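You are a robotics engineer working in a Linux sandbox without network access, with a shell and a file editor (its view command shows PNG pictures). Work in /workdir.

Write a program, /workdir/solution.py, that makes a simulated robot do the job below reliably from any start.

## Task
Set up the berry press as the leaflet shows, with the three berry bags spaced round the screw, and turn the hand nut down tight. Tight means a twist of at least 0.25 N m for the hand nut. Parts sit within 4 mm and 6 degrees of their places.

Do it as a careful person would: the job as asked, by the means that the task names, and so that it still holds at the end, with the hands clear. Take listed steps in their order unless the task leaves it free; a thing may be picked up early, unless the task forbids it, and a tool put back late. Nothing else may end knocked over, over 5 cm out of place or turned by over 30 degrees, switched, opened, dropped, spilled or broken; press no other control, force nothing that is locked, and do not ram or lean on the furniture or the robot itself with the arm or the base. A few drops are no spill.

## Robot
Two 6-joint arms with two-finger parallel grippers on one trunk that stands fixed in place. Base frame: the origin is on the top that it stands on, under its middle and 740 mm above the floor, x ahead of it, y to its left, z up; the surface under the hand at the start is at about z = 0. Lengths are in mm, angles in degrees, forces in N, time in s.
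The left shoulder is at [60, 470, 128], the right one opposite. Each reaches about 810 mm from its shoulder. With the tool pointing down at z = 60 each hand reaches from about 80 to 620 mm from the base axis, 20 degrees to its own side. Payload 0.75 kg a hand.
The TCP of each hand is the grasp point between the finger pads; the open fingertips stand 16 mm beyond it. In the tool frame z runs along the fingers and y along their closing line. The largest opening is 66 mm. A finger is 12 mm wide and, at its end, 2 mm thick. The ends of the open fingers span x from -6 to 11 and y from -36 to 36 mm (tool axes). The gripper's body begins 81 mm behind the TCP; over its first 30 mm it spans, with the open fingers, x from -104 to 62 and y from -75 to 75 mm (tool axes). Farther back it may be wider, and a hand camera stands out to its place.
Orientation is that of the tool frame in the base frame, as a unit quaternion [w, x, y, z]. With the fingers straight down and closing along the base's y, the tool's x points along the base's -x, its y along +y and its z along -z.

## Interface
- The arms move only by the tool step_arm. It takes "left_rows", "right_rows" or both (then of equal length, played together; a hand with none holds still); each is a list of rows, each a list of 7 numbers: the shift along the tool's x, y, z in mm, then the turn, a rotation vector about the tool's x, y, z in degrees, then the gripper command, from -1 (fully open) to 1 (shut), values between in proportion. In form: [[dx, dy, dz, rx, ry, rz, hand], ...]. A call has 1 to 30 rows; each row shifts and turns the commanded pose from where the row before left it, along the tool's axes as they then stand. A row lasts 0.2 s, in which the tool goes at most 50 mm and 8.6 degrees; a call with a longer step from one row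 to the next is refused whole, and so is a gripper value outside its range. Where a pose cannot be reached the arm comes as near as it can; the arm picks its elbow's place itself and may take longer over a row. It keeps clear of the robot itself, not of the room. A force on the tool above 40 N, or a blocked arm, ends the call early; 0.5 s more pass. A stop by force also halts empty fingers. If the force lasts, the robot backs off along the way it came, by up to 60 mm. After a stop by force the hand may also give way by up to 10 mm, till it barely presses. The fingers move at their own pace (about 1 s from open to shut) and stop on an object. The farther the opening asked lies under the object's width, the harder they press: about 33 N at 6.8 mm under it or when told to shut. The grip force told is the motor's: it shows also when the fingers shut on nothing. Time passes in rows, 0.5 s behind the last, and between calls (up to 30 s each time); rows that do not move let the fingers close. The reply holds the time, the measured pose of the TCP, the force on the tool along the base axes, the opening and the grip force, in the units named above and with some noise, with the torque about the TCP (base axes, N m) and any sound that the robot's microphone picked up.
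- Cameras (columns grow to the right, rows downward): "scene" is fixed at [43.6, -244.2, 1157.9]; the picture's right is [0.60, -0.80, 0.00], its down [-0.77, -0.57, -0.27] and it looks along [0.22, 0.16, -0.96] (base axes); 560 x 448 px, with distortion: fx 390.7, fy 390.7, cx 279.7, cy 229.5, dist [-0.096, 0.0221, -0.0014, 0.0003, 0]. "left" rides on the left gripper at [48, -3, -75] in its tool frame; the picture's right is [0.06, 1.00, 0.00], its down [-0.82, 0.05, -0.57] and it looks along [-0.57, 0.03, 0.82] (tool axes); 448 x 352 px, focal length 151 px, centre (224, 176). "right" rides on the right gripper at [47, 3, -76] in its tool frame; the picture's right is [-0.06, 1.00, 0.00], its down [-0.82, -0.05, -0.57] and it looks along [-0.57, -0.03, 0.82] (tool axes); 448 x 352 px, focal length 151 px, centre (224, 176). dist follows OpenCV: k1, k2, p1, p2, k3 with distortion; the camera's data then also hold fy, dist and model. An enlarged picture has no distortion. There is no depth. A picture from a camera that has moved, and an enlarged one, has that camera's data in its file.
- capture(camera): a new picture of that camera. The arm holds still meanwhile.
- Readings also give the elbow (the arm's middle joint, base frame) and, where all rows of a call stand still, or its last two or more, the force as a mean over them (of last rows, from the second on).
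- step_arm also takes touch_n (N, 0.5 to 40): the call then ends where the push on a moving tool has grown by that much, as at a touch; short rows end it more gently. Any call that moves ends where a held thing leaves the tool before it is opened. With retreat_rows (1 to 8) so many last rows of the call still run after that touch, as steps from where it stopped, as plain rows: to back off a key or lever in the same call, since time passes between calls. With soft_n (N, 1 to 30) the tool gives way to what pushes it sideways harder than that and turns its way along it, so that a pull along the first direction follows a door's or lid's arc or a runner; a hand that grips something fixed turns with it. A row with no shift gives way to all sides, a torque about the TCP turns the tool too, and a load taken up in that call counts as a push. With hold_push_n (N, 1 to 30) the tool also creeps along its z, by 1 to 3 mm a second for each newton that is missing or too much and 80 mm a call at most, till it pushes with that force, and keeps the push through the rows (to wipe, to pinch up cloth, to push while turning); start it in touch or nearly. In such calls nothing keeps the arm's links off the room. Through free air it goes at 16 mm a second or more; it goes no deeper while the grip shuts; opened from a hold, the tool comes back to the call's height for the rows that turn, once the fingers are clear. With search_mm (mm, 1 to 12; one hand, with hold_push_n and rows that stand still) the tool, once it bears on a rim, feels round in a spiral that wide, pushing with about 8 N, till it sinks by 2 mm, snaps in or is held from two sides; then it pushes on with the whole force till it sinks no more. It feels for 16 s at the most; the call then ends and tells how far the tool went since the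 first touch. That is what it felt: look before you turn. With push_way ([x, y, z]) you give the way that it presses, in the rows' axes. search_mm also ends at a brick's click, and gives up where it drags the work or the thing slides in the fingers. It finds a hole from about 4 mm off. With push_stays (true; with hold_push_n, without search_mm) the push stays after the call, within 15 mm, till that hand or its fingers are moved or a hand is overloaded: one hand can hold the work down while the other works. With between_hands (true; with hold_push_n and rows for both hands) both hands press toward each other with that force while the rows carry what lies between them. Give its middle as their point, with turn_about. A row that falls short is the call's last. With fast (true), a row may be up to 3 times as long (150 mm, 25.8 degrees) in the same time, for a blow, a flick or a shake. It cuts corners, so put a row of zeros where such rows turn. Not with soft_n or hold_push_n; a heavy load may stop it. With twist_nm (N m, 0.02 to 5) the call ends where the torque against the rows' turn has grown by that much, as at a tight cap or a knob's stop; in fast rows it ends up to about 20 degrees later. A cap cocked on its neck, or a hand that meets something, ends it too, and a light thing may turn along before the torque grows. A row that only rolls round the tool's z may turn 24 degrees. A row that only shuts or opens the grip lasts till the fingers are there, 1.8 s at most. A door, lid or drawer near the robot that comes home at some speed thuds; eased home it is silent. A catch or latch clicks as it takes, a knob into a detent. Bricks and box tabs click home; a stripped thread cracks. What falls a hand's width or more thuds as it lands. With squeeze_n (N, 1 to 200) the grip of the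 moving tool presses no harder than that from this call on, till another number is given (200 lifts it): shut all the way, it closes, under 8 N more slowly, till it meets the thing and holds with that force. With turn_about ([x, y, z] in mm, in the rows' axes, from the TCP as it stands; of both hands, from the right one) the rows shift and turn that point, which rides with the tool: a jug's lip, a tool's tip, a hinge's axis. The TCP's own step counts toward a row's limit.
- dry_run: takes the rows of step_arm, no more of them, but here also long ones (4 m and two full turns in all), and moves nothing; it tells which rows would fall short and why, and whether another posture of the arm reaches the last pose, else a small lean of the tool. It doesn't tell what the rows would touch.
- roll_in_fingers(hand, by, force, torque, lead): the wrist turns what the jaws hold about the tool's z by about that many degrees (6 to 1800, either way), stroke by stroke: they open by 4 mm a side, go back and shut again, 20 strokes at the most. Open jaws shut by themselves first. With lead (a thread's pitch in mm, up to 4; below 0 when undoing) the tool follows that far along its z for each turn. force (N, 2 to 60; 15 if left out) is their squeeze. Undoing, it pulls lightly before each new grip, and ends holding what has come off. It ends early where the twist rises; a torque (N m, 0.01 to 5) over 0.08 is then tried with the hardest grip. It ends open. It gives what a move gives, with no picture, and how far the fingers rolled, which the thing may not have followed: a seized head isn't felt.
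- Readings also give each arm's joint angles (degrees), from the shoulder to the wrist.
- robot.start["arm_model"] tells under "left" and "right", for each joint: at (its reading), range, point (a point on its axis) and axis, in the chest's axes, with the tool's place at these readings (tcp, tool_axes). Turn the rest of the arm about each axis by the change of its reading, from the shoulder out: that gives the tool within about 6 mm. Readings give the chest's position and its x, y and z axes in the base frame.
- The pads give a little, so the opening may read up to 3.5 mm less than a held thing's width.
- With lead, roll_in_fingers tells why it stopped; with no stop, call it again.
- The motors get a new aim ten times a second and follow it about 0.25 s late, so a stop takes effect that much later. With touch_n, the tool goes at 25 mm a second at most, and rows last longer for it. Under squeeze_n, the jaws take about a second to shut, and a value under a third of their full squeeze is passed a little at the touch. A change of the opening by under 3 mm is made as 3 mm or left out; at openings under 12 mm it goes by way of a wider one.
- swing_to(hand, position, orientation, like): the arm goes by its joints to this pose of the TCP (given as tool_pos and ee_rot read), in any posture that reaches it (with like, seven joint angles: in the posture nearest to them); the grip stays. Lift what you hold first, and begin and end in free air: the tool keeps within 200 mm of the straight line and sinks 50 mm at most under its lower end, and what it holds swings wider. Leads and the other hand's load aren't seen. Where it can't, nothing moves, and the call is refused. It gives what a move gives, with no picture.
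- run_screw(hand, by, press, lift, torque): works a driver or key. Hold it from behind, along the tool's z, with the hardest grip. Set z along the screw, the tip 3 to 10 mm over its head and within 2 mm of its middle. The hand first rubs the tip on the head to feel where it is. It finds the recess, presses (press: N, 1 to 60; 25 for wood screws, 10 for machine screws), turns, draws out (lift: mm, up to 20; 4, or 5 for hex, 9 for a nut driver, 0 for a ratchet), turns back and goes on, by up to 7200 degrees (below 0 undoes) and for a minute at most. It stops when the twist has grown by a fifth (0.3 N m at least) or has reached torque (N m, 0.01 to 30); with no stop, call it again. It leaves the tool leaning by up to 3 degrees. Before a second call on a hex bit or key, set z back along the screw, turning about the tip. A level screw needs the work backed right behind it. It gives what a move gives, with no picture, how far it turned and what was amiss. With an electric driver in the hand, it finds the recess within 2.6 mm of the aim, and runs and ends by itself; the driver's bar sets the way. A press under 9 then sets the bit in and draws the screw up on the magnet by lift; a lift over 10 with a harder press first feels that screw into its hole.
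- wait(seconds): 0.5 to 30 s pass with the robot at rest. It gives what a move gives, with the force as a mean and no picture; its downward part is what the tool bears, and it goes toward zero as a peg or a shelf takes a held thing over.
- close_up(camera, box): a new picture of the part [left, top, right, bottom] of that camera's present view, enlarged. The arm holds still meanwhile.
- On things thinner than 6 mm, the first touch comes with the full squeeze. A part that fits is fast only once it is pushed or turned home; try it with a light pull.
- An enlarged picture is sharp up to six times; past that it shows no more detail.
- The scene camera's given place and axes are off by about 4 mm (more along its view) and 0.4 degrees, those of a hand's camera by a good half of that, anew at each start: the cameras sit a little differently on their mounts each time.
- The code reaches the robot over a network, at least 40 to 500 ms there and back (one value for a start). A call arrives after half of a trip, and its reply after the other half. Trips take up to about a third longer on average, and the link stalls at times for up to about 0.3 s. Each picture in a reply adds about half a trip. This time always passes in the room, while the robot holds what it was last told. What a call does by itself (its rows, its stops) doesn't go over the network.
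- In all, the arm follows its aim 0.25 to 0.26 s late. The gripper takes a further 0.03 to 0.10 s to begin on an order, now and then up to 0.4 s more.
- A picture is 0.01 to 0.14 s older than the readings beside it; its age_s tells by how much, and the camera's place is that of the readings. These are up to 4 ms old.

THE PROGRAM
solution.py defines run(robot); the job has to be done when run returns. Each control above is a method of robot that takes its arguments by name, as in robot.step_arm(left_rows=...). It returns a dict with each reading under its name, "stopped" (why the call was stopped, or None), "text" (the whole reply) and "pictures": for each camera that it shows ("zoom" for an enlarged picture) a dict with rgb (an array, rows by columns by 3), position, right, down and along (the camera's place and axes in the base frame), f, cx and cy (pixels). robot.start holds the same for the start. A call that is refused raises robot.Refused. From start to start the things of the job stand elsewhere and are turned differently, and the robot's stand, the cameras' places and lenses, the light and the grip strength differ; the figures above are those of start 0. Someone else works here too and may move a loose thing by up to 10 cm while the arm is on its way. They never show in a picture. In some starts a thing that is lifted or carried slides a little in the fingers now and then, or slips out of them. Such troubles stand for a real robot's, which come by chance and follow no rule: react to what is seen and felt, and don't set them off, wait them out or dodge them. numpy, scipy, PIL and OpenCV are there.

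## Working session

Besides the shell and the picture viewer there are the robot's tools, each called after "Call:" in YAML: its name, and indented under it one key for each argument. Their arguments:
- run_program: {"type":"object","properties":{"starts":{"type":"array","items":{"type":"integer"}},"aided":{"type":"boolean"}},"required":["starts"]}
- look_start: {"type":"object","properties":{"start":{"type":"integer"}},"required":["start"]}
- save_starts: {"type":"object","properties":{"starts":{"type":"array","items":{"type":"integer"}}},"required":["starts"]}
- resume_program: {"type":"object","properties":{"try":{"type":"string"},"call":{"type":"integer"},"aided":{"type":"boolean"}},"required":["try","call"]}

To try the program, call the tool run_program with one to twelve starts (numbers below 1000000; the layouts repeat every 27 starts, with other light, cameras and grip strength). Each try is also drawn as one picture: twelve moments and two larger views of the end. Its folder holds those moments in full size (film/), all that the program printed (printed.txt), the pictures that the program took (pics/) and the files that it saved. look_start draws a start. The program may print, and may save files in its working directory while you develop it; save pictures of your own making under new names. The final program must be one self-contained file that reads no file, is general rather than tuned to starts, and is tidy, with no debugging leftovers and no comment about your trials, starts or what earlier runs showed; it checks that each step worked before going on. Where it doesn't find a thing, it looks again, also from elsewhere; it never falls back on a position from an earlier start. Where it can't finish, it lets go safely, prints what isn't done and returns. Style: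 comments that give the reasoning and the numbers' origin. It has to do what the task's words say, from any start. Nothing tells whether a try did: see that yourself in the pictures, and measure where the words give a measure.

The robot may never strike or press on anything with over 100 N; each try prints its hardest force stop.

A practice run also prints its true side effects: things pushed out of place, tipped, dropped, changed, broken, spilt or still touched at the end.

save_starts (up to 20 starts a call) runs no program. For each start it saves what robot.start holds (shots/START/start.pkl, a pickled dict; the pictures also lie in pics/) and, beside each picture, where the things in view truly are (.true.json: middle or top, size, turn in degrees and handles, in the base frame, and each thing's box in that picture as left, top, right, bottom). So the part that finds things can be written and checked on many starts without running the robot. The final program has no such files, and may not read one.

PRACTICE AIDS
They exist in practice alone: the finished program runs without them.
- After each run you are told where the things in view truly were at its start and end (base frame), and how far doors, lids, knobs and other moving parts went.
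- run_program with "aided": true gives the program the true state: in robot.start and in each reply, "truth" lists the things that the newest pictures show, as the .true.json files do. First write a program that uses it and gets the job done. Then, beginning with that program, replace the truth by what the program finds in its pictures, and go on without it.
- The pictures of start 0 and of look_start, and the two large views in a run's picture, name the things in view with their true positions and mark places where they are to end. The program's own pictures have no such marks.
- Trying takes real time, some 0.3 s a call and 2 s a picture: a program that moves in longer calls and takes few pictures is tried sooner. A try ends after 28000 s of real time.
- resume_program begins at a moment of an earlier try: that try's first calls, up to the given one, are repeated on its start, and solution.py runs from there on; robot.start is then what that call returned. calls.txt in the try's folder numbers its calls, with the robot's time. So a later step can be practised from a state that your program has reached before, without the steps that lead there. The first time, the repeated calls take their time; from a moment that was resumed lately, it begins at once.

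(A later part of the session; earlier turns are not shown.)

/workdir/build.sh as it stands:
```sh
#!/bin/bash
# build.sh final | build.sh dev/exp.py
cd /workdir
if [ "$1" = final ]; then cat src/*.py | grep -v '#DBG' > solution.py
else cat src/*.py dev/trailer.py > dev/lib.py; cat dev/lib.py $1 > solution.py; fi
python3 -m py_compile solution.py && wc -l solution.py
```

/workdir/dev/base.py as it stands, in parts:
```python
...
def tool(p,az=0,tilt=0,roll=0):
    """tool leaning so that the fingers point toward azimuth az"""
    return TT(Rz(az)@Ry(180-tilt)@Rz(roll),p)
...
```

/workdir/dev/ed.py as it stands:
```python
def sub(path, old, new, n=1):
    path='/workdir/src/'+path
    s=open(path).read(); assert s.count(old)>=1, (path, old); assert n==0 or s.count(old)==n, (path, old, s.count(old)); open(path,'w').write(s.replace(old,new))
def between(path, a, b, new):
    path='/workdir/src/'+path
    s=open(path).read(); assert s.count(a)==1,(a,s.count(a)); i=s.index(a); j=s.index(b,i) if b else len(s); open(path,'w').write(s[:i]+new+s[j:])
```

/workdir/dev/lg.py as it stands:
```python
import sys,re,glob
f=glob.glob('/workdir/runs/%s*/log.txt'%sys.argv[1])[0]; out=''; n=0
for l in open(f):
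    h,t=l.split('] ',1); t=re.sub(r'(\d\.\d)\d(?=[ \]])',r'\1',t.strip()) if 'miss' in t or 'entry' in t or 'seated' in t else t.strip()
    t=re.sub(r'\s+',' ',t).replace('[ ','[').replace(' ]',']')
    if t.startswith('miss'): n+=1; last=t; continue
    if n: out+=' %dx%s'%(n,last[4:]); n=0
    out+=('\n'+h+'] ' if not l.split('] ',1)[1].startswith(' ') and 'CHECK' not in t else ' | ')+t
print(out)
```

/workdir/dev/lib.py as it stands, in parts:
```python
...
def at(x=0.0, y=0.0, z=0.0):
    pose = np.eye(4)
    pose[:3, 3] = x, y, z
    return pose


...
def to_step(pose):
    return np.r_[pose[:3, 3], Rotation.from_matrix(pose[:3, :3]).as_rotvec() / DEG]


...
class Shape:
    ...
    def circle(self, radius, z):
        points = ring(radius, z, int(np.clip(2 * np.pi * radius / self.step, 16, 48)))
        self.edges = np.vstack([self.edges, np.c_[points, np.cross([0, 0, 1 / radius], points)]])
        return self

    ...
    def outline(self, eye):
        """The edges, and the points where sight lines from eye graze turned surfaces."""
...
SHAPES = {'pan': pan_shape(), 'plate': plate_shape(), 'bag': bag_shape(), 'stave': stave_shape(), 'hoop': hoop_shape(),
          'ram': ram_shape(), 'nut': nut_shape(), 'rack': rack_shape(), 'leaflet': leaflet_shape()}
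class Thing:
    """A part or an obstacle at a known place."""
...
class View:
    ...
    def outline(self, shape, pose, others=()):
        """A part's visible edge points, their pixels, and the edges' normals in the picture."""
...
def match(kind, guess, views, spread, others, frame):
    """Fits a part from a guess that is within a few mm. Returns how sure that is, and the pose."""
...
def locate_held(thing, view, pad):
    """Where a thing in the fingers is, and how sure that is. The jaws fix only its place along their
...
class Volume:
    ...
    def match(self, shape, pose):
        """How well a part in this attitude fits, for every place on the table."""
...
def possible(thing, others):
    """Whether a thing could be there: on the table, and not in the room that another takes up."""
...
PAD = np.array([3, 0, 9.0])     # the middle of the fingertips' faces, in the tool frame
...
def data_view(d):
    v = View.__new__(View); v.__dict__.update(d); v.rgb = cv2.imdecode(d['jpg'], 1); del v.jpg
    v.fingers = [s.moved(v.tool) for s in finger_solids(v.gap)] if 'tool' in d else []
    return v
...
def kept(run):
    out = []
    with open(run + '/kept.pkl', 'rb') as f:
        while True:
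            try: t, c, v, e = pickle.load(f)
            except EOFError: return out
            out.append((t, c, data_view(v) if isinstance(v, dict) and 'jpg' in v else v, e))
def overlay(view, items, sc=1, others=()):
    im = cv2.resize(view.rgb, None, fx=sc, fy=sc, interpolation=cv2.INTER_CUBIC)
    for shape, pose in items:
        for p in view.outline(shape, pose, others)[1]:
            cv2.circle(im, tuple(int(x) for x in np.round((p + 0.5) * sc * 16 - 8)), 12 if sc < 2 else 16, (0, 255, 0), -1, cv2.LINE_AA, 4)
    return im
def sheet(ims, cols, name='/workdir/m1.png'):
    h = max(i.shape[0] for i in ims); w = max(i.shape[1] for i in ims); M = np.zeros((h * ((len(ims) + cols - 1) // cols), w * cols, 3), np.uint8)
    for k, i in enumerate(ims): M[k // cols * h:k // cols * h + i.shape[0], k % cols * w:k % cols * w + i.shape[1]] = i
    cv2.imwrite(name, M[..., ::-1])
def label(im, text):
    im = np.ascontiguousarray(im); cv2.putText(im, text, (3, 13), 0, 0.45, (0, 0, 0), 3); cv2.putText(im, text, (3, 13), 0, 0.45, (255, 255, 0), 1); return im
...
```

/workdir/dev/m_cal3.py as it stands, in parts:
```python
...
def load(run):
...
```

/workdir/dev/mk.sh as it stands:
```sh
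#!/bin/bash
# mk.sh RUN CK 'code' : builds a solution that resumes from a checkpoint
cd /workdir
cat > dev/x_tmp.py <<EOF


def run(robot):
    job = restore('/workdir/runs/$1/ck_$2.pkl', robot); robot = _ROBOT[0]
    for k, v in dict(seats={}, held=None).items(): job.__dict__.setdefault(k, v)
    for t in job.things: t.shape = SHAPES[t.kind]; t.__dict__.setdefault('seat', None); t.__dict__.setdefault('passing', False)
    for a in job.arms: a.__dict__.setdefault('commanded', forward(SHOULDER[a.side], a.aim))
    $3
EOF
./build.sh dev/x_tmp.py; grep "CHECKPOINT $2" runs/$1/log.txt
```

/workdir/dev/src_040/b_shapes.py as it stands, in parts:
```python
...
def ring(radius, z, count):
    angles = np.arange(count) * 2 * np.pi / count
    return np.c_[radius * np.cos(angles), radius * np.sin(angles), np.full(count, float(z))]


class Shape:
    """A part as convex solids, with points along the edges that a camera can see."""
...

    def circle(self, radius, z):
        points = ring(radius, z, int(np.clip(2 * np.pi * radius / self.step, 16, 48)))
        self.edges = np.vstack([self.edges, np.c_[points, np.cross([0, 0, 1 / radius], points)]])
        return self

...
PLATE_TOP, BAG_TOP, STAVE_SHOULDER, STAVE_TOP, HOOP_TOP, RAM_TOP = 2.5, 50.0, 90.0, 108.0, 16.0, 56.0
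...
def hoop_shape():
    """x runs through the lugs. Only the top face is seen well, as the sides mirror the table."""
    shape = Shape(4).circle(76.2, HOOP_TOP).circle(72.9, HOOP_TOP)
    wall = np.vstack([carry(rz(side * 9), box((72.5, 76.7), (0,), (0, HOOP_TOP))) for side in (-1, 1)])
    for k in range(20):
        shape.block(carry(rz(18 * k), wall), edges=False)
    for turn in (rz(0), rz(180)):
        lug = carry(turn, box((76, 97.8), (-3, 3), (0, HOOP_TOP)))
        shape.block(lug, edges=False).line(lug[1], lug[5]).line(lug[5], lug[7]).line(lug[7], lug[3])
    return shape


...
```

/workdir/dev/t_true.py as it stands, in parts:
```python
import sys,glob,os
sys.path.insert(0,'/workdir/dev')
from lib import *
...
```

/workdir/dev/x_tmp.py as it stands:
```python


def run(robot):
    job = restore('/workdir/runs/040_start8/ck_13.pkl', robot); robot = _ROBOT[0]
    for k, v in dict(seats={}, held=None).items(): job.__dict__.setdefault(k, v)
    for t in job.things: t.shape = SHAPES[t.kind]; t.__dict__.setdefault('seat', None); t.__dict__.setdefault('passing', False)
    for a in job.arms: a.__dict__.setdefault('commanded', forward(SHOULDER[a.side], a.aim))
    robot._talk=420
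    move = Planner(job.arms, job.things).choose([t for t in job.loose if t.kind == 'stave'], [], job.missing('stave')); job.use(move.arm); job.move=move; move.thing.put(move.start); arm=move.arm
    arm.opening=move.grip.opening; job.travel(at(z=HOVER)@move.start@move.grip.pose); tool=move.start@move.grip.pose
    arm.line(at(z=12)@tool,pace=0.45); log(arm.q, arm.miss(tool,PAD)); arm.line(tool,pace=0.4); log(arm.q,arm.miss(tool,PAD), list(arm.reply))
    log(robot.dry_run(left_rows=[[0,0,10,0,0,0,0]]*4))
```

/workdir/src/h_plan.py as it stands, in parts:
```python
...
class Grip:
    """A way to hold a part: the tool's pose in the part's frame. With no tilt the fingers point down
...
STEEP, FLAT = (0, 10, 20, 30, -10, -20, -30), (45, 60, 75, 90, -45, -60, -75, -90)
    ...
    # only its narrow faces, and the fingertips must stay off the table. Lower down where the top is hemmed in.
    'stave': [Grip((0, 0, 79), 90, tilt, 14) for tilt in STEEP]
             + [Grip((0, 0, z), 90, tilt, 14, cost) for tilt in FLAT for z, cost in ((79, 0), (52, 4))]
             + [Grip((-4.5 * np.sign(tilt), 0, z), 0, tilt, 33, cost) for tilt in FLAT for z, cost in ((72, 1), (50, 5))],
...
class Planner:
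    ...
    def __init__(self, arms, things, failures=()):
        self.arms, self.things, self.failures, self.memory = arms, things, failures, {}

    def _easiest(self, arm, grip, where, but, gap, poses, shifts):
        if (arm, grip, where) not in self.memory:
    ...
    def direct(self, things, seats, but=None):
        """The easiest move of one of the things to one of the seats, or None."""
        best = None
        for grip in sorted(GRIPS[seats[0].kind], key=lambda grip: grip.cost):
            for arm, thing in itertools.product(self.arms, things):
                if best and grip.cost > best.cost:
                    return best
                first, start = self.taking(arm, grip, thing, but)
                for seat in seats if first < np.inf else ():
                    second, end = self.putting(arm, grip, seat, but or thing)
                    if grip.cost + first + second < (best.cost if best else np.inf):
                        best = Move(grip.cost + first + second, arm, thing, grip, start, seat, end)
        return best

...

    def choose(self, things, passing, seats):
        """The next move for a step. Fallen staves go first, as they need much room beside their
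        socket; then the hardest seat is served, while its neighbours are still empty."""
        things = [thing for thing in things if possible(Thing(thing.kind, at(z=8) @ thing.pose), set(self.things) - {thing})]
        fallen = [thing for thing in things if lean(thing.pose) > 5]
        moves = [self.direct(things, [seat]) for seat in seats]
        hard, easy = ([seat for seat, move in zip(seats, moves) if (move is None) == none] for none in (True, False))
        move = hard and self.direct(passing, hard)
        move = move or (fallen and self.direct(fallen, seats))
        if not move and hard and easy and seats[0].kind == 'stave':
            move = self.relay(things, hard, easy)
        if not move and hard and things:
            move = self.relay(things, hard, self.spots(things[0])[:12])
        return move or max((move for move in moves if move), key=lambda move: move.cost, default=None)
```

```bash
cd /workdir; python3 dev/lg.py 044_start8 | grep "MOVE\|NO LOOK" | cut -c1-520 | sed 's/T\[[^]]*\]//g' | awk 'NR<=4 || NR>=12'
```

```text
[165 262 255] MOVE plate [426. -333. 10.] right ([0.0, 0.0, 14.0], 0, 35) 0 12.4 False | found 0.91 [-1.81 1.17 0.52 0.04 -0.26 0.06]  1x [1.3 -1.1 2.2] | gap 23.8 32.5 [1.05 -1.15 1.6] | in hand 0.88 [0.69 1.85 -0.21 -0.05 -0.19 -0.]  | in hand 0.91 [-0. 0.07 -0.05 0.05 0.05 -0.03]  | pan 0.77 25 [-1.22 0.33 0.02] 1x [-0.4 -0.3 5.4] | entry [-1. 0.9 -8.2] | seated [-0.8 0.9 0.7] | found 0.86 [-0.37 0.71 1.31 -0.02 -0.33 -0.02]  | CHECKPOINT 01 183
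[183 313 303] MOVE bag [240. -101. 25.] left ([0, 0, 31], 0, 20) 0 2.2 False | found 0.77 [-5.25 -2.62 2.52 -0.07 0.01 0.04]  3x [-1.0 -0.1 -0.9] | gap 41.4 3.8 [-1.22 -0.01 -2.05] | in hand 0.83 [0.65 -0.2 1.91 -0.37 0.35 0.14]  | in hand 0.84 [-0.13 0.04 -0.04 -0.09 -0.4 0.04]  | pan 0.83 133 [-0.74 0.29 0.57] 3x [0.1 -0.1 9.4] | seated [-0.3 -0.6 0.5] | found 0.81 [0.33 -0.73 0.72 -0.06 0.34 -0.31]  | CHECKPOINT 02 205
[205 358 343] MOVE bag [127. 220. 25.] right ([0, 0, 31], 0, 45) 1 6.3 False | found 0.82 [1.62 3.92 0.12 0. 0.05 -0.]  2x [1.1 -0.6 -0.4] | gap 41.8 4.4 [2.93 -1.26 -3.67] | in hand 0.85 [0.06 1.89 -0.49 -0.2 -0.87 0.16]  | in hand 0.88 [0.13 0.29 -0.22 0.03 -0.26 -0.02]  | pan 0.84 162 [-0.63 -0.58 -0.14] 1x [-0.0 -0.4 6.5] | seated [0.7 -0.5 1.8] | found 0.85 [0.17 -2.49 1.53 -0.06 -0.04 0.01]  | CHECKPOINT 03 224
[224 398 380] MOVE bag [217. 265. 25.] left ([0, 0, 31], 0, 20) 2 2.5 False | found 0.84 [-3.13 2.16 0.48 0.14 0.02 0.]  1x [0.4 -0.2 1.4] | gap 42.5 3.3 [0.68 0.63 -0.86] | in hand 0.79 [0.69 0.06 -1.65 0.05 0.56 -0.02]  | in hand 0.83 [-0.4 -0.15 0.88 0.47 0.34 -0.18]  | pan 0.84 131 [-0.3 0.33 0.15] 3x [-0.4 -0.4 9.5] | seated [-0.3 -1.1 1.0] | found 0.80 [0.46 0.91 2.68 -0.08 -0.04 0.03]  | CHECKPOINT 04 244
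[403 728 694] MOVE stave [311. 494. 56.] left ([0, 0, 79], 90, 0) 1 0.8 False | found 0.95 [0.08 -0.77 0.71 -0.02 -0.04 0.14]  1x [-1.6 0.8 1.0] | gap 13.0 32.5 [-1.68 0.59 0.49] | in hand 0.90 [-0.8 -0.1 0.18 0.22 -0.02 0.1]  | in hand 0.90 [-0.05 -0.06 0.11 0.09 0.04 -0.13]  | pan 0.72 41 [-0.62 0.16 -0.62] 1x [-0.0 0.0 7.8] | entry [-0.6 0.8 -7.7] | seated [-0.0 -0.2 1.5] | found 0.90 [-0.45 0.05 2.28 0.25 -0.17 0.05]  | CHECKPOINT 12 422
[422 761 726] MOVE stave [206. 196. 56.] left ([0, 0, 79], 90, 0) 9 0.7 False | found 0.92 [-0.14 -1.07 0.44 0.05 -0. 0.41]  1x [0.1 -0.2 0.9] | gap 13.0 32.6 [0.56 -0.45 -0.25] | in hand 0.90 [-0.46 -0.09 0.48 -0.77 0.19 -0.27]  | in hand 0.91 [0.05 0.08 -0.13 -0.11 -0.05 0.04]  | pan 0.64 37 [-0.2 0.52 -0.76] 1x [0.0 -0.3 8.9] | entry [-0.3 0.6 -6.9] | seated [-0.3 0.4 1.4] | found 0.92 [0.03 -0.19 2.3 0.18 0.06 -0.01]  | CHECKPOINT 13 440
[440 789 754] MOVE stave [177. 459. 55.] left ([0, 0, 79], 90, 20) 8 28.1 False | found 0.92 [0.34 -0.98 1.83 0.03 -0.12 0.04] 
[552 927 889] MOVE stave [177. 459. 56.] left ([0, 0, 79], 90, 0) 8 28.2 False | found 0.88 [0.72 -0.64 0.84 0.14 -0.23 0.19] 
[665 1078 1036] MOVE stave [177. 459. 56.] left ([0, 0, 79], 90, 20) 8 35.2 False | found 0.93 [-0.29 -0.53 0.71 0.11 -0.02 -0.29] 
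[778 1231 1175] MOVE stave [177. 459. 55.] left ([0, 0, 79], 90, -10) 8 35.8 False | found 0.90 [-0.09 0.17 1.1 -0.03 0.2 -0.27] 
[891 1385 1314] MOVE stave [177. 459. 55.] left ([0, 0, 79], 90, 0) 8 36.5 False | found 0.92 [0.48 -0.25 1.1 0.11 -0.19 0.56] 
[1004 1536 1463] MOVE stave [177. 459. 56.] left ([0, 0, 79], 90, -10) 8 43.5 False | found 0.91 [-0.19 -0. 0.81 -0.03 0.13 -0.05] 
[1123 1698 1618] MOVE stave [177. 459. 56.] left ([0, 0, 79], 90, 20) 8 43.6 False | found 0.93 [-0.09 -0.61 1.1 0.15 0.06 -0.08] 
[1237 1855 1772] MOVE stave [177. 459. 56.] left ([0, 0, 79], 90, 0) 8 44.0 False | found 0.87 [0.41 -0.57 0.63 0.1 -0.21 0.1] 
[1350 2004 1909] MOVE stave [177. 459. 56.] left ([0, 0, 79], 90, -10) 8 51.3 False | found 0.90 [-0.41 -0.07 1.02 -0.03 0.18 0.17] 
[1463 2158 2048] MOVE stave [177. 459. 55.] left ([0, 0, 79], 90, 20) 8 52.2 False | found 0.93 [0.12 -0.18 1.57 0.07 0.08 0.01] 
[1576 2311 2196] MOVE stave [177. 459. 55.] left ([0, 0, 79], 90, 0) 8 52.6 False | found 0.91 [0.45 -0.52 0.74 0.11 -0.22 0.04] 
```

View /workdir/runs/044_start8/film.png

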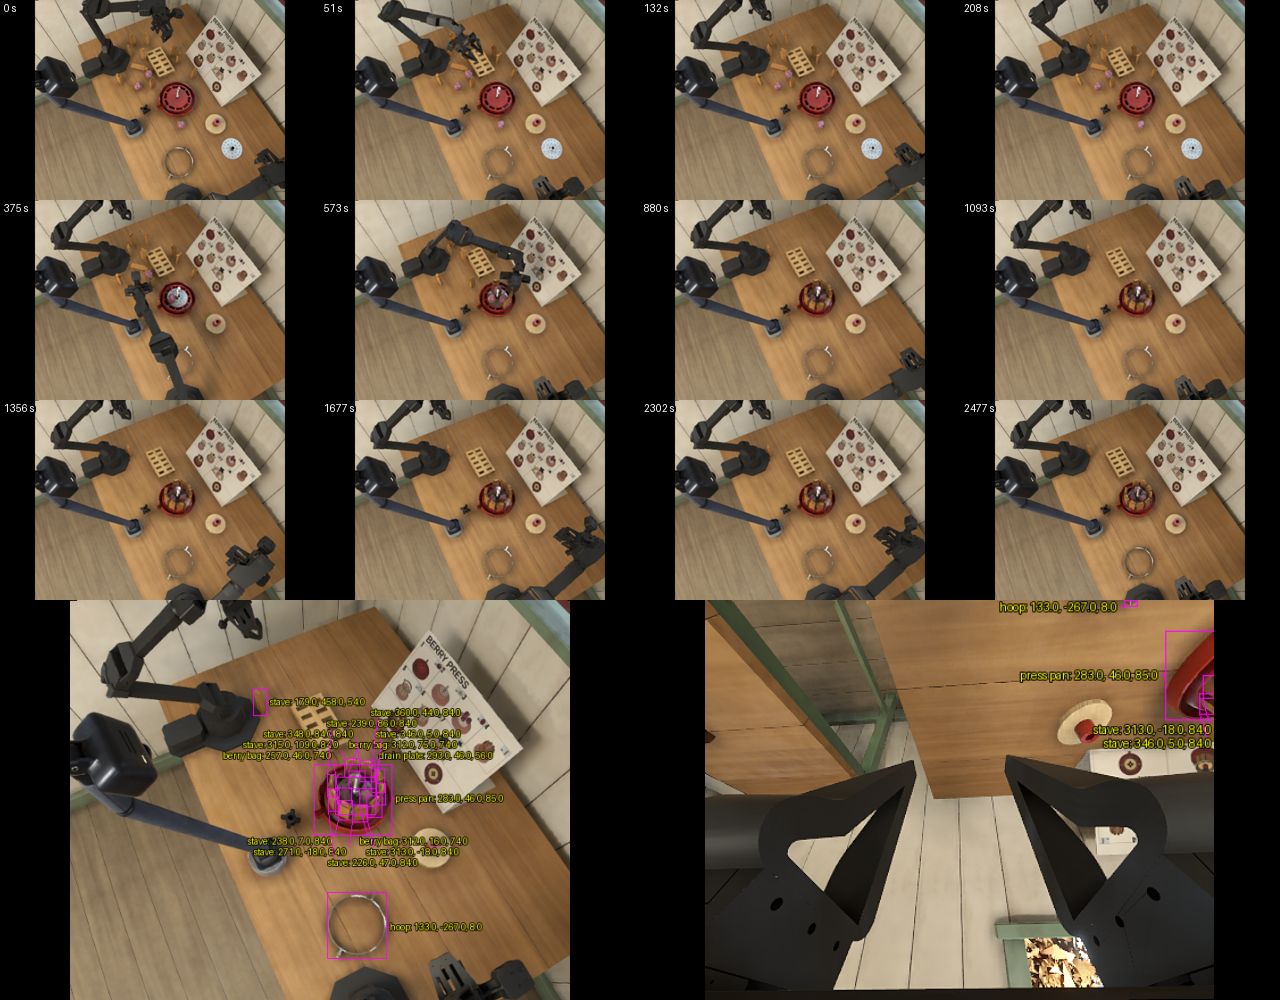

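```bash
cd /workdir; python3 - <<'EOF'
import sys; sys.path.insert(0,'/workdir/dev')
from ed import *
H='h_plan.py'
sub(H,"""    'stave': [Grip((0, 0, 79), 90, tilt, 14) for tilt in STEEP]
""","""    'stave': [Grip((0, 0, 79), 90, tilt, 14) for tilt in STEEP] + [Grip((0, 0, 79), 0, tilt, 33, 6) for tilt in (0, 25, -25)]
""")
sub(H,"""        self.arms, self.things, self.failures, self.memory = arms, things, failures, {}
""","""        self.arms, self.things, self.failures, self.memory = arms, things, failures, {}
        self.limit = np.inf     # the most that one move may cost
""")
sub(H,"(best.cost if best else np.inf):\n                        best = Move","(best.cost if best else self.limit):\n                        best = Move")
between(H,"    def choose(self, things, passing, seats):","        fallen = ",'''    def choose(self, things, passing, seats):
        """The next move for a step, or None. Two easy moves are better than an awkward one."""
        things = [thing for thing in things if possible(Thing(thing.kind, at(z=8) @ thing.pose), set(self.things) - {thing})]
        for self.limit in (22, 35, np.inf):
            move = self._next_move(things, passing, seats)
            if move:
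                return move
        return None

    def _next_move(self, things, passing, seats):
        """Fallen staves go first, as they need much room beside their socket. Then the hardest seat is
        served, while its neighbours are still empty; if need be, by way of another socket or the table."""
''')
EOF
./build.sh dev/x_none.py; cd dev;  (python3 t_plan.py 044_start8 040_start2 040_start11 040_start12 040_start13 039_start7 0 3 4 5 6 7 8 9 > /tmp/p1.txt 2>&1 & python3 t_plan.py 10 11 12 13 14 15 16 17 18 19 1 > /tmp/p2.txt 2>&1; wait); cat /tmp/p1.txt; echo; cat /tmp/p2.txt
```

```text
1877 solution.py
044_start8 [290.  47.] |pl r0t35:12 |ba r1t20:2 l0t20:2 l2t20:3 |st l7n60:13 l3t45:11 l4t20:4 l0t0:3 l2t10:1 l6t0:1 l5t0:1 l1t0:1 l9t0:1 lTn-45:9> l8t0:1 |ho r0t0:11 |ra r0t20:2 |nu l0t0:3 7/3s
040_start2 [395.  27.] |pl r0t35:12 |ba l1t20:3 r0t20:4 l2t20:2 |st l7n45:10 l5n45:6 l3t20:6 l8t0:3> r1t20:2 l8t0:9> r0t10:5 l8t0:9> r2t30:8 l9t20:2 l4t10:2 l6t0:2 lTt75:18> l8t0:1 |ho r0t10:14 |ra r0t30:3 |nu l0t28:4 6/1s
040_start11 [336.  -4.] |pl r0t35:13 |ba r1t20:2 l2t20:2 l0t20:3 |st r3n45:6 r4t20:6 l2t30:5 l7n75:15 l5t30:4 l0t0:3 l6t10:3 l1t10:4 l9t0:0 l8t20:6 |ho r0t0:11 |ra r0t20:2 |nu r0t21:4 3/1s
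040_start12 [341.  99.] |pl r0t35:11 |ba l1t10:6 l2t20:3 l0t20:3 |st l8t75:9 l3t20:5 l4t20:4 l0t0:3 l7t0:3 l6t0:1 l9t0:1 l5t0:1 l2t0:1 l1t0:1 |ho r0t20:17 |ra r0t40:4 |nu l0t0:1 3/1s
040_start13 [337.  98.] |pl r0t35:11 |ba r1t20:3 l2t20:2 l0t20:3 |st l0n75:14 l3t10:5 l4t20:3 l7t0:3 l6t0:1 l5t0:1 l2t0:1 l1t0:1 l8t0:1 l9t0:1 |ho r0t20:18 |ra r0t40:4 |nu l0t0:2 3/1s
039_start7 [289. -46.] |pl r0t35:12 |ba r1t20:2 l0t20:2 l2t20:2 |st r3n45:6 r4t20:6 r2t45:5 l0t0:4 l5t30:4 l1t20:3 l7n90:18 l6t10:3 l9t0:1 l8t0:1 |ho r0t0:11 |ra r0t0:0 |nu r0t0:1 4/1s
0 [297. -88.] |pl r0t35:13 |ba r1t30:3 l2t20:2 l0t20:2 |st l0t10:5 r3t20:5 r4t30:9 l5t45:5 r2t30:4 l1t20:6 l6t20:4 l7t10:4 l9t0:2 l8t0:2 |ho r0t0:11 |ra r0t0:0 |nu r0t0:0 3/0s
3 [335.  84.] |pl r0t35:13 |ba r1t45:5 l2t20:2 l0t20:3 |st l3t20:6 l4t30:5 l0t0:3 l7t0:3 l6t0:1 l5t0:1 l2t0:1 l1t0:1 l8t0:1 l9t0:2 |ho r0t20:16 |ra r0t30:4 |nu l0t0:1 3/1s
4 [327.  -5.] |pl r0t35:13 |ba l2t20:2 r1t20:2 l0t20:3 |st r3t10:3 l4t75:13 l2t30:5 l0t0:3 l5t20:3 l7t0:3 l6t0:3 l1t10:2 l9t0:1 l8t10:5 |ho r0t0:11 |ra r0t10:2 |nu r0t21:4 4/1s
5 [345.  16.] |pl r0t35:13 |ba l2t20:2 r0t20:2 lTt0:2> r1t20:2 |st l4n-25:14 l1t10:4> r3t0:3 l2t30:4 l0t0:3 l5t20:3 l7t0:3 l6t0:2 l1t10:2 l9t0:1 l8t0:1 |ho r0t0:11 |ra r0t20:2 |nu l0t21:3 7/2s
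6 [340.   0.] |pl r0t35:13 |ba r1t-30:5 l2t20:2 l0t20:3 |st r4n45:15 l9t0:4> r3t10:4 l2t30:4 l5t30:4 l0t0:3 l7t0:3 l6t10:3 l1t10:3 l9t0:1 lTn45:7> l8t0:1 |ho r0t0:11 |ra r0t20:2 |nu l0t28:4 5/1s
7 [291. -48.] |pl r0t35:13 |ba r1t20:2 l0t20:2 l2t20:2 |st r3n45:6 r4t20:5 r2t45:5 l0t10:4 l5t30:4 l1t20:3 l7t0:3 l6t10:3 l9t0:1 lTn60:14> l8t0:1 |ho r0t0:11 |ra r0t0:0 |nu r0t0:1 5/2s
8 [293.  46.] |pl r0t35:13 |ba l2t20:2 r1t45:5 l0t20:2 |st l7n60:13 l3t60:12 l4t30:4 l0t0:3 l2t10:1 l6t0:1 l5t0:1 l1t0:1 l9t0:1 lTn-45:8> l8t0:1 |ho r0t0:11 |ra r0t20:2 |nu l0t0:1 7/3s
9 [360.  -4.] |pl r0t35:13 |ba r1t20:2 l0t20:2 l2t20:3 |st l5t30:3 r0t0:3 r3t30:6 l9t0:2> r2t10:2 l9t0:3> r4t10:3 l1t20:3 l7t0:3 l6t10:3 l9t0:1 l8t20:7 |ho r0t0:11 |ra r0t20:2 |nu r0t28:5 5/1s

10 [ 340. -100.] |pl r0t35:13 |ba l2t20:3 r1t20:2 r0t20:2 |st l7t20:5 r0t10:5 r4t45:8 l9t20:4> r5t0:1 r3t45:10 l9t20:4> r1t0:1 l9t20:4> r8t0:1 l9t20:5> r2t0:1 l6t30:9 l9t-20:7 |ho r0t0:11 |ra r0t0:0 |nu r0t0:1 7/1s
11 [340.   0.] |pl r0t35:13 |ba r1t20:2 l2t20:2 l0t20:3 |st r3n45:6 r4t20:7 l2t30:4 l5t20:4 l0t0:3 l7t0:3 l6t10:5 l1t10:2 l8t20:5 lTn90:34> l9t0:1 |ho r0t0:11 |ra r0t20:2 |nu l0t28:4 7/3s
12 [340. 100.] |pl r0t35:12 |ba l1t10:6 l2t20:3 l0t20:3 |st l3t10:5 l4t20:3 l0t0:3 l7t0:3 l6t0:1 l5t0:1 l2t0:1 l1t0:1 l8t0:1 lTt90:51> l9t0:1 |ho r0t20:18 |ra r0t40:4 |nu l0t0:1 5/2s
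13 [340. 100.] |pl r0t35:13 |ba r1t20:3 l2t20:2 l0t20:3 |st l3t10:5 l4t20:3 l0t0:3 l7t0:3 l6t0:1 l5t0:1 l2t0:1 l1t0:1 l8t0:1 lTn90:63> l9t0:1 |ho r0t20:18 |ra r0t40:4 |nu l0t0:1 4/1s
14 [ 335. -125.] |pl r0t35:13 |ba l2t30:3 r1t20:3 r0t20:4 |st r7t0:3 r0t0:3 r3n45:6 r4t30:8 r5t30:8 l9t30:5> r2t0:1 l9t30:6> r8t0:1 l9t30:11> r1t0:1 l9t30:10 l6t30:9 |ho r0t0:11 |ra r0t0:0 |nu r0t0:1 6/1s
15 [273.  46.] |pl r0t35:13 |ba l1t10:9 l0t30:5 l2t-30:6 |st r3t20:5 l4t20:3 l0t0:3 l7t0:3 l2t10:1 l6t0:1 l5t0:1 l1t0:1 l8t30:4 r9t30:13 |ho r0t0:11 |ra r0t20:2 |nu l0t0:3 3/1s
16 [340.   0.] |pl r0t35:13 |ba r1t20:2 l2t20:3 l0t20:3 |st r4t45:9 l9t0:4> r3t10:3 l2t30:4 l5t30:4 l0t0:3 l7t0:3 l6t10:3 l1t10:2 l9t0:1 l8t0:1 |ho r0t0:11 |ra r0t20:2 |nu l0t28:4 4/1s
17 [ 338. -106.] |pl r0t35:13 |ba l2t20:3 r1t20:2 l0t30:4 |st r7t10:4 r0n45:6 r4t-30:7 l9t20:4> r5t0:1 l9t20:4> r1t0:1 l9t20:4> r2t0:1 l9t20:4> r8t0:1 l9t20:7> r3t0:3 l6t30:9 l9t20:5 |ho r0t0:11 |ra r0t0:0 |nu r0t0:1 7/1s
18 [384.  15.] |pl r0t35:13 |ba r1t20:2 l2t20:2 l0t20:3 |st l9t0:4> r4t20:4 l1t10:5> r3t10:4 l2t30:5 l5t30:4 l0t0:3 l7t0:3 l6t10:3 l1t10:2 l9t0:1 l8t0:1 |ho r0t0:11 |ra r0t30:3 |nu l0t28:5 6/1s
19 [340. -50.] |pl r0t35:13 |ba l2t20:2 lTt0:2> r1t20:2 l0t20:3 |st r3t20:5 l9t0:2> r4t0:2 l2t60:7 l5t45:5 l0t10:4 l1t20:4 l6t20:4 l7t10:3 l9t0:1 l8t0:1 |ho r0t0:11 |ra r0t10:1 |nu r0t7:2 7/3s
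1 [349.   1.] |pl r0t35:13 |ba lTt0:2> l2t20:2 lTt0:2> r1t20:2 l0t30:4 |st l5t30:3 r3t10:3 r4t20:4 l2t30:4 l0t0:3 l7t0:3 l6t10:3 l1t10:2 l9t0:1 l8t0:1 |ho r0t0:11 |ra r0t20:2 |nu l0t28:4 8/3s
```

```bash
cd /workdir; dev/mk.sh 044_start8 13 "job.carry_on(); job.let_go()"
```

```text
1885 solution.py
[440 789 754] CHECKPOINT 13 440
```

Call:
resume_program:
  try: "044_start8"
  call: 440
  aided: true

```text
start 8: the program crashed; ended at 2300 s after 1092 calls; force stops 0; side effects: none; picture: runs/045_start8/film.png
truly, at the start (base frame, mm): press pan middle [283.0, 46.0, 85.0], turned -91.0 degrees; drain plate middle [427.0, -336.0, 10.0], turned -165.0 degrees; berry bag middle [240.0, -98.0, 25.0], turned 1.0 degrees; berry bag middle [218.0, 267.0, 25.0], turned 7.0 degrees; berry bag middle [128.0, 222.0, 25.0], turned 76.0 degrees; stave middle [190.0, 347.0, 7.0], turned -42.0 degrees; stave middle [427.0, 274.0, 54.0], turned -71.0 degrees; stave middle [313.0, 492.0, 54.0], turned 178.0 degrees; stave middle [456.0, 139.0, 54.0], turned -78.0 degrees; stave middle [179.0, 458.0, 54.0], turned -176.0 degrees; stave middle [246.0, 397.0, 54.0], turned -127.0 degrees; stave middle [208.0, 194.0, 54.0], turned 113.0 degrees; stave middle [46.0, 301.0, 54.0], turned 15.0 degrees; stave middle [422.0, 331.0, 54.0], turned -103.0 degrees; stave middle [230.0, 532.0, 54.0], turned 106.0 degrees; hoop middle [133.0, -267.0, 8.0], turned 30.0 degrees
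truly, at the end (base frame, mm): press pan middle [283.0, 46.0, 85.0], turned -91.0 degrees; drain plate middle [293.0, 46.0, 56.0], turned -174.0 degrees; berry bag middle [257.0, 46.0, 74.0], turned 46.0 degrees; berry bag middle [312.0, 75.0, 74.0], turned -68.0 degrees; berry bag middle [312.0, 16.0, 74.0], turned 105.0 degrees; stave middle [315.0, 109.0, 84.0], turned 72.0 degrees; stave middle [313.0, -18.0, 84.0], turned -73.0 degrees; stave middle [238.0, 7.0, 84.0], turned 35.0 degrees; stave middle [347.0, 5.0, 84.0], turned 143.0 degrees; stave middle [273.0, 111.0, 84.0], turned 107.0 degrees; stave middle [348.0, 84.0, 84.0], turned -145.0 degrees; stave middle [239.0, 86.0, 84.0], turned 143.0 degrees; stave middle [360.0, 44.0, 84.0], turned 179.0 degrees; stave middle [271.0, -18.0, 84.0], turned -109.0 degrees; stave middle [226.0, 47.0, 84.0], turned -1.0 degrees; hoop middle [292.0, 52.0, 138.0], turned 90.0 degrees
Mishap: the hoop is not seen where it should be.
Mishap: no hoop is found that an arm can bring to its place.
Mishap: no hoop is found that an arm can bring to its place.
Mishap: no hoop is found that an arm can bring to its place.
Mishap: no hoop is found that an arm can bring to its place.
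Traceback (most recent call last):
  File "solution.py", line 1885, in run
    job.carry_on(); job.let_go()
    ~~~~~~~~~~~~^^
  File "solution.py", line 1793, in carry_on
    raise Trouble('too much has gone wrong')
<run_path>.Trouble: too much has gone wrong
```

```bash
cd /workdir; python3 dev/lg.py 045_start8 | cut -c1-1500 | head -8; cat dev/t_k.py; cat dev/show.py
```

```text
[440 789 647] MOVE stave [177. 459. 55.] left ([4.0, 0.0, 72.0], 0, -45) [160. -60. 0.] 8.9 True | found 0.92 [0.85 0.06 1.29 0.05 -0.07 0.09] T[2 -1 -2] 1x [1.2 -0.1 -0.2] | gap 31.7 32.7 [1.1 -0.69 -0.91] | in hand 0.94 [-0.13 -0.08 0.73 -0.42 0.4 -0.42] T[3 -2 -1] | in hand 0.92 [-0.01 -0. 0.03 -0. -0.02 0.01] T[4 -2 -2] 5x [0.0 -0.1 9.4] | seated [1.2 -0.5 0.2] | found 0.90 [-2.6 -1.46 0.89 -0.03 0.16 0.12] T[4 -2 -2] | CHECKPOINT 13 461
[461 837 694] MOVE stave [162. -61. 56.] left ([0, 0, 79], 90, 0) 8 0.9 False | found 0.85 [-0.1 -0.37 0.16 -0.02 -0.15 0.05] T[3 -2 -2] 1x [-1.0 1.3 -1.6] | gap 13.0 33.2 [-1.04 1.31 -1.84] | in hand 0.90 [-1.22 -0.19 0.1 -0.47 -0.14 0.03] T[3 -1 -2] | in hand 0.89 [0. 0.17 0.02 -0.31 0.08 -0.27] T[4 -1 -2] | pan 0.68 35 [0.06 0.37 -0.35] 2x [0.4 0.1 7.4] | entry [-0.8 1.2 -6.9] | seated [-0.0 -0.7 1.2] | found 0.92 [0.41 -0.39 2.1 0.13 0.02 0.43] T[3 -1 -3] | CHECKPOINT 14 481
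[481 875 742] MOVE hoop [132. -266. 8.] right ([60.0, -44.0, 12.0], -126, 0) 0 10.7 False | found 0.71 [1.39 -0.02 0.69 -0.04 0.23 0.74] T[2 0 0] 1x [-0.1 0.8 2.4] | gap 2.5 33.3 [0.24 0.7 2.1] | in hand 0.70 [-0.63 0.36 0.59 -1.57 0.05 0.63] T[0 -1 0] tilt 1/2 | in hand 0.56 [2.71 0.24 9.63 -0.3 13.81 -0.46] T[-3 2 10] tilt 0/14 | pan 0.55 71 [0.31 -0.82 0.21] 1x [0.1 -0.1 9.3] | entry [0.9 0.4 -5.2] | seated [1.2 1.4 2.9] | found 0.37 [-2.47 -2.93 0.98 0.02 0.01 -0.1] T[5 3 9] tilt 8/0
[500 912 784] MISHAP the hoop is not seen where it should be | in press 0.51 [-11.97 -2.21 4.2 0.11 -0.22 0.81] | found ram 0.26 0.64 [416.37 -175.3 27.5] lean 0
[607 1030 924] survey 4 of 5 [[416.0, -175.0, 28.0]]
[613 1059 965] survey 4 of 5 []
[712 1176 1121] survey 4 of 5 []
from lib import *
run=sys.argv[1]; calls=[int(a) for a in sys.argv[2:]]
K=[k for k in kept('../runs/'+run) if k[0] in('find','hand') and k[1] in calls]
sheet([label(overlay(v,[(SHAPES[e[0]],e[1])],1.3),'%s %d'%(t,c)) for t,c,v,e in K],2)
from lib import *
import sys
run=sys.argv[1]; tags=sys.argv[2].split(','); sl=eval('slice(%s)'%sys.argv[3]) if len(sys.argv)>3 else slice(None); sc=float(sys.argv[4]) if len(sys.argv)>4 else 0.6
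K=[k for k in kept('../runs/'+run) if k[0] in tags][sl]
sheet([label(cv2.resize(overlay(v,[(SHAPES[e[0]],e[1])],2),None,fx=sc/2,fy=sc/2,interpolation=cv2.INTER_AREA),'%s %d'%(t,c)) for t,c,v,e in K],int(1100/448/sc))
```

```bash
cd /workdir/dev; python3 show.py 045_start8 find,hand "-4,None" 1.2
```

```text
(no output)
```

View /workdir/m1.png

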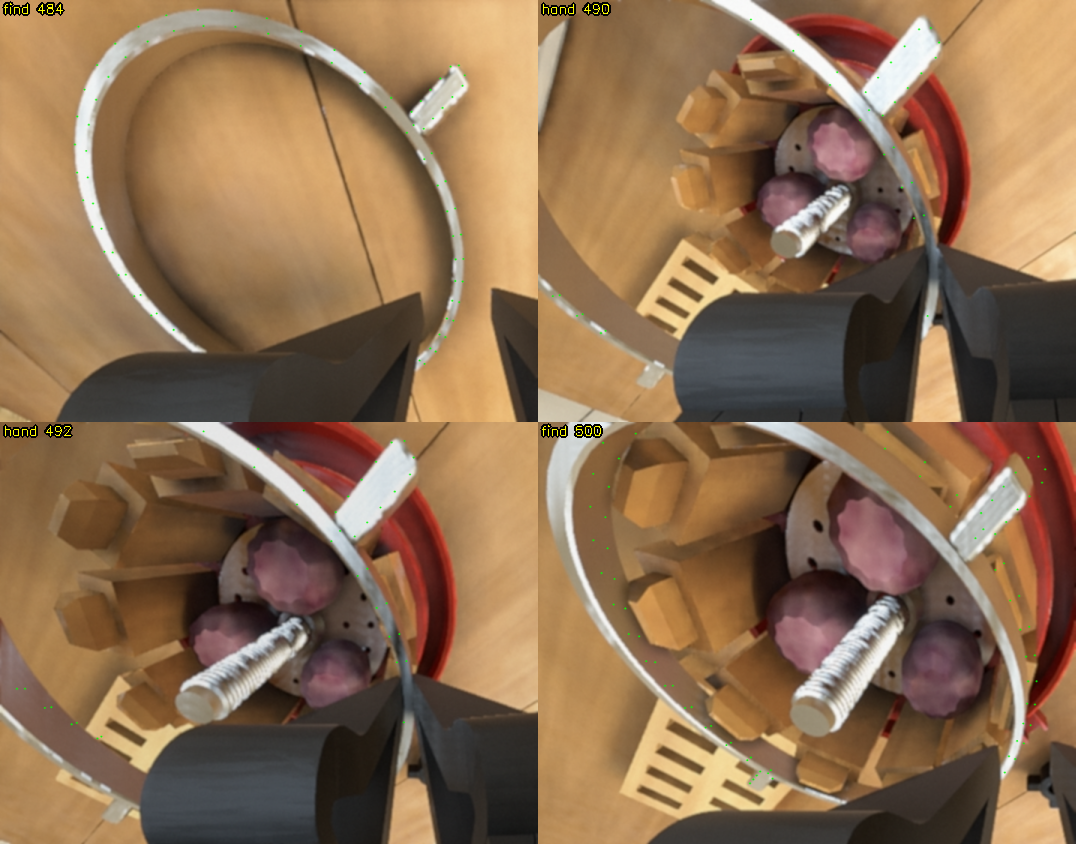

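```bash
cd /workdir/dev; cat t_hand.py; cat > t_h2.py <<'EOF'
from lib import *
import glob
K=[k for k in kept('../runs/045_start8') if k[0]=='hand' and k[3][0]=='hoop']
ims=[]
for t,c,v,(kind,pose,hold) in K:
    pad=v.tool@at(*PAD); g=v.tool@hold
    s,p=match(kind,g,[v],[3,0.7,3,3,4,1],(),pad)
    print(c,s,to_step(inv(pad)@p@inv(g)@pad), len(v.outline(SHAPES[kind],p)[0]), v.f)
    im=cv2.resize(v.rgb,None,fx=2.4,fy=2.4,interpolation=cv2.INTER_CUBIC)
    for q,col in ((p,(0,255,0)),(pose,(0,0,255))):
        for u in v.outline(SHAPES[kind],q)[1]: cv2.circle(im,tuple(int(x) for x in (u+.5)*2.4),2,col,-1)
    ims.append(im)
sheet(ims[1:],1)
EOF
python3 t_h2.py
```

```text
from lib import *
rng=np.random.default_rng(0)
res={}
for run in sys.argv[1:]:
  for t,c,v,e in kept('../runs/'+run):
    if t!='hand' or (e[0]=='stave' and rng.random()>0.3): continue
    kind,pose,hold=e; pad=v.tool@at(*PAD)
    s0,p0=locate_held(Thing(kind,v.tool@hold),v,pad); d0=to_step(inv(pad)@p0@inv(pose)@pad)
    out=''
    for k in range(3):
        sw=rng.uniform(-22,22); g=pad@inv(at(rng.uniform(-7,7),0,rng.uniform(-3,12))@ry(sw))@inv(pad)@p0
        s,p=locate_held(Thing(kind,g),v,pad); d=to_step(inv(p0)@p)
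        res.setdefault(kind,[]).append((s,norm(d[:3]),norm(d[3:5])))
        out+=' | %.2f %.1f %.1f'%(s,norm(d[:3]),norm(d[3:5]))
    if kind!='stave' or norm(d0)>1: print(run[-7:],c,kind,'%.2f'%s0,d0.round(1),out)
for k,r in res.items(): r=np.array(r); print(k,len(r),'bad',((r[:,1]>1.5)|(r[:,2]>3)).sum(), np.percentile(r,[5,50,95],axis=0).T.round(2).tolist())
490 0.7027027027027027 [-0.63  0.36  0.59 -1.57  0.05  0.63] 32 221.1
492 0.5384615384615384 [0.29 0.24 0.65 0.35 2.1  0.08] 32 228.5
```

View /workdir/m1.png

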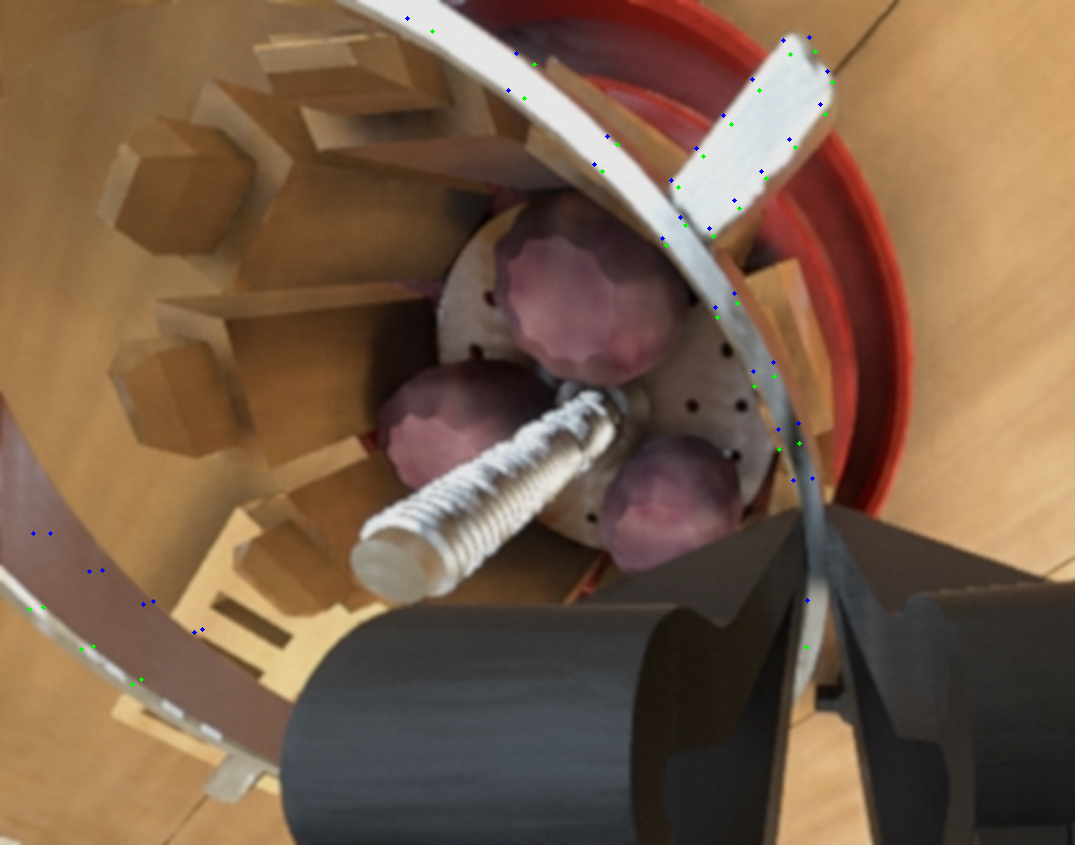

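```bash
cd /workdir/dev; cat > mkset.py <<'EOF'
from lib import *
import glob
out=[]
for run in sorted(glob.glob('../runs/039*')+glob.glob('../runs/04[0-9]*')+glob.glob('../runs/05[0-9]*')):
    if not os.path.exists(run+'/kept.pkl'): continue
    with open(run+'/kept.pkl','rb') as f:
        while True:
            try: t,c,v,e=pickle.load(f)
            except EOFError: break
            if t in('hand','find') : out.append((run[8:],t,c,v,e))
pickle.dump(out,open('looks.pkl','wb')); print(len(out))
EOF
python3 mkset.py; cat > t_h3.py <<'EOF'
from lib import *
import lib
S=[(r,t,c,data_view(v),e) for r,t,c,v,e in pickle.load(open('looks.pkl','rb')) if t=='hand' and e[0]=='hoop']
ims=[]; prev={}
for r,t,c,v,(kind,pose,hold) in S:
    pad=v.tool@at(*PAD); hold=prev.get(r,(None,hold))[1] if r in prev and c-prev[r][0]<6 else hold
    s,p=locate_held(Thing(kind,v.tool@hold),v,pad); prev[r]=c,inv(v.tool)@p
    print(r,c,'%.2f'%s,to_step(inv(pad)@p@inv(hold)@at(*PAD)),len(v.outline(SHAPES[kind],p)[0]))
    ims.append(label(cv2.resize(overlay(v,[(SHAPES[kind],p)],2),None,fx=.3,fy=.3,interpolation=cv2.INTER_AREA),'%s %d'%(r,c)))
sheet(ims,5)
EOF
python3 t_h3.py
```

```text
946
039_start1 553 0.50 [ 2.26 -0.35 -0.59 -0.41  0.65  0.32] 18
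039_start1 555 0.58 [ 0.31 -0.26  0.25 -0.42  0.39  0.02] 17
039_start3 998 0.80 [-7.44 -0.4   4.22 -1.4  -0.29 -4.19] 46
039_start3 1000 0.70 [ 0.43 -0.1  -1.12  0.08  0.46 -0.37] 48
039_start4 432 0.74 [ 0.41  0.05  2.17 -0.42  0.01  0.06] 27
039_start4 434 0.84 [-0.11  0.28 -1.09 -1.   -0.03 -0.01] 26
039_start7 466 0.63 [-0.96  0.37 -0.61  1.35  0.57  0.13] 23
039_start7 468 0.67 [ 0.54  0.02  0.54 -0.68  3.12 -0.07] 22
040_start11 700 0.73 [ 1.73  0.36  2.07  0.19  0.87 -0.02] 20
040_start11 702 0.81 [-0.42  0.4  -1.68 -0.36 -1.57 -0.02] 22
040_start12 565 0.74 [ 3.04 -0.82  0.58 -1.71  0.19 -0.08] 30
040_start12 567 0.69 [ 0.36 -0.19 -1.06 -0.42 -0.22  0.11] 31
040_start18 594 0.71 [-0.37  0.12  1.57 -0.5  -0.6  -0.42] 37
040_start18 596 0.73 [ 1.33  0.52 -0.5  -0.74 -0.51 -1.22] 39
040_start2 551 0.70 [ 2.59  0.44 -0.83  0.73  0.68 -0.06] 22
040_start2 553 0.70 [-0.69  0.14  0.07  0.13  0.03  0.11] 21
045_start8 490 0.70 [-0.63  0.36  0.59 -1.57  0.05  0.63] 32
045_start8 492 0.56 [ 2.71  0.24  9.63 -0.3  13.81 -0.46] 36
```

```bash
cd /workdir; python3 - <<'EOF'
import sys; sys.path.insert(0,'/workdir/dev')
from ed import *
sub('b_shapes.py','''    def circle(self, radius, z):
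        points = ring(radius, z, int(np.clip(2 * np.pi * radius / self.step, 16, 48)))''','''    def circle(self, radius, z, most=48):
        points = ring(radius, z, int(np.clip(2 * np.pi * radius / self.step, 16, most)))''')
sub('b_shapes.py',"shape = Shape(4).circle(76.2, HOOP_TOP).circle(72.9, HOOP_TOP)","shape = Shape(3).circle(76.2, HOOP_TOP, 150).circle(72.9, HOOP_TOP, 150)")
EOF
./build.sh dev/x_none.py; cd dev; python3 t_h3.py
```

```text
1877 solution.py
039_start1 553 0.79 [ 2.49 -0.76 -0.08 -0.35  0.05  0.35] 61
039_start1 555 0.85 [-0.02 -0.02  0.19  0.06  0.05 -0.01] 62
039_start3 998 0.84 [-6.43 -0.53  2.85 -0.91 -0.35 -3.87] 107
039_start3 1000 0.87 [-1.38 -0.13  1.13 -0.21 -1.08 -0.51] 107
039_start4 432 0.85 [ 0.6   0.31  1.22 -0.75 -0.05 -0.19] 82
039_start4 434 0.92 [-0.07  0.06 -0.09 -0.07 -0.19 -0.01] 82
039_start7 466 0.82 [-0.89  0.85  1.59  0.66  0.12  0.12] 76
039_start7 468 0.84 [ 0.39  0.04  0.44 -0.61  2.94 -0.05] 74
040_start11 700 0.82 [ 1.08  0.95 -0.26 -0.27  0.03  0.16] 72
040_start11 702 0.89 [-0.01  0.02  0.05  0.    0.15 -0.  ] 72
040_start12 565 0.80 [ 2.47 -0.97  1.37 -1.44 -0.05  0.26] 93
040_start12 567 0.78 [ 1.03 -0.1  -2.36 -0.28  1.28  0.29] 94
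040_start18 594 0.81 [-0.16  1.25  1.64 -0.75  0.16 -1.08] 106
040_start18 596 0.86 [ 1.19  0.16 -1.04 -0.42  0.01 -0.97] 110
040_start2 551 0.78 [ 2.87  0.88 -0.3   0.66  0.32 -0.06] 72
040_start2 553 0.82 [ 0.1   0.1  -0.5   0.23  0.12 -0.01] 72
045_start8 490 0.73 [ 0.82  0.26  4.65  0.59  2.89 -0.42] 79
045_start8 492 0.74 [ 0.18  0.98  0.23 -0.44  0.6  -0.74] 88
```

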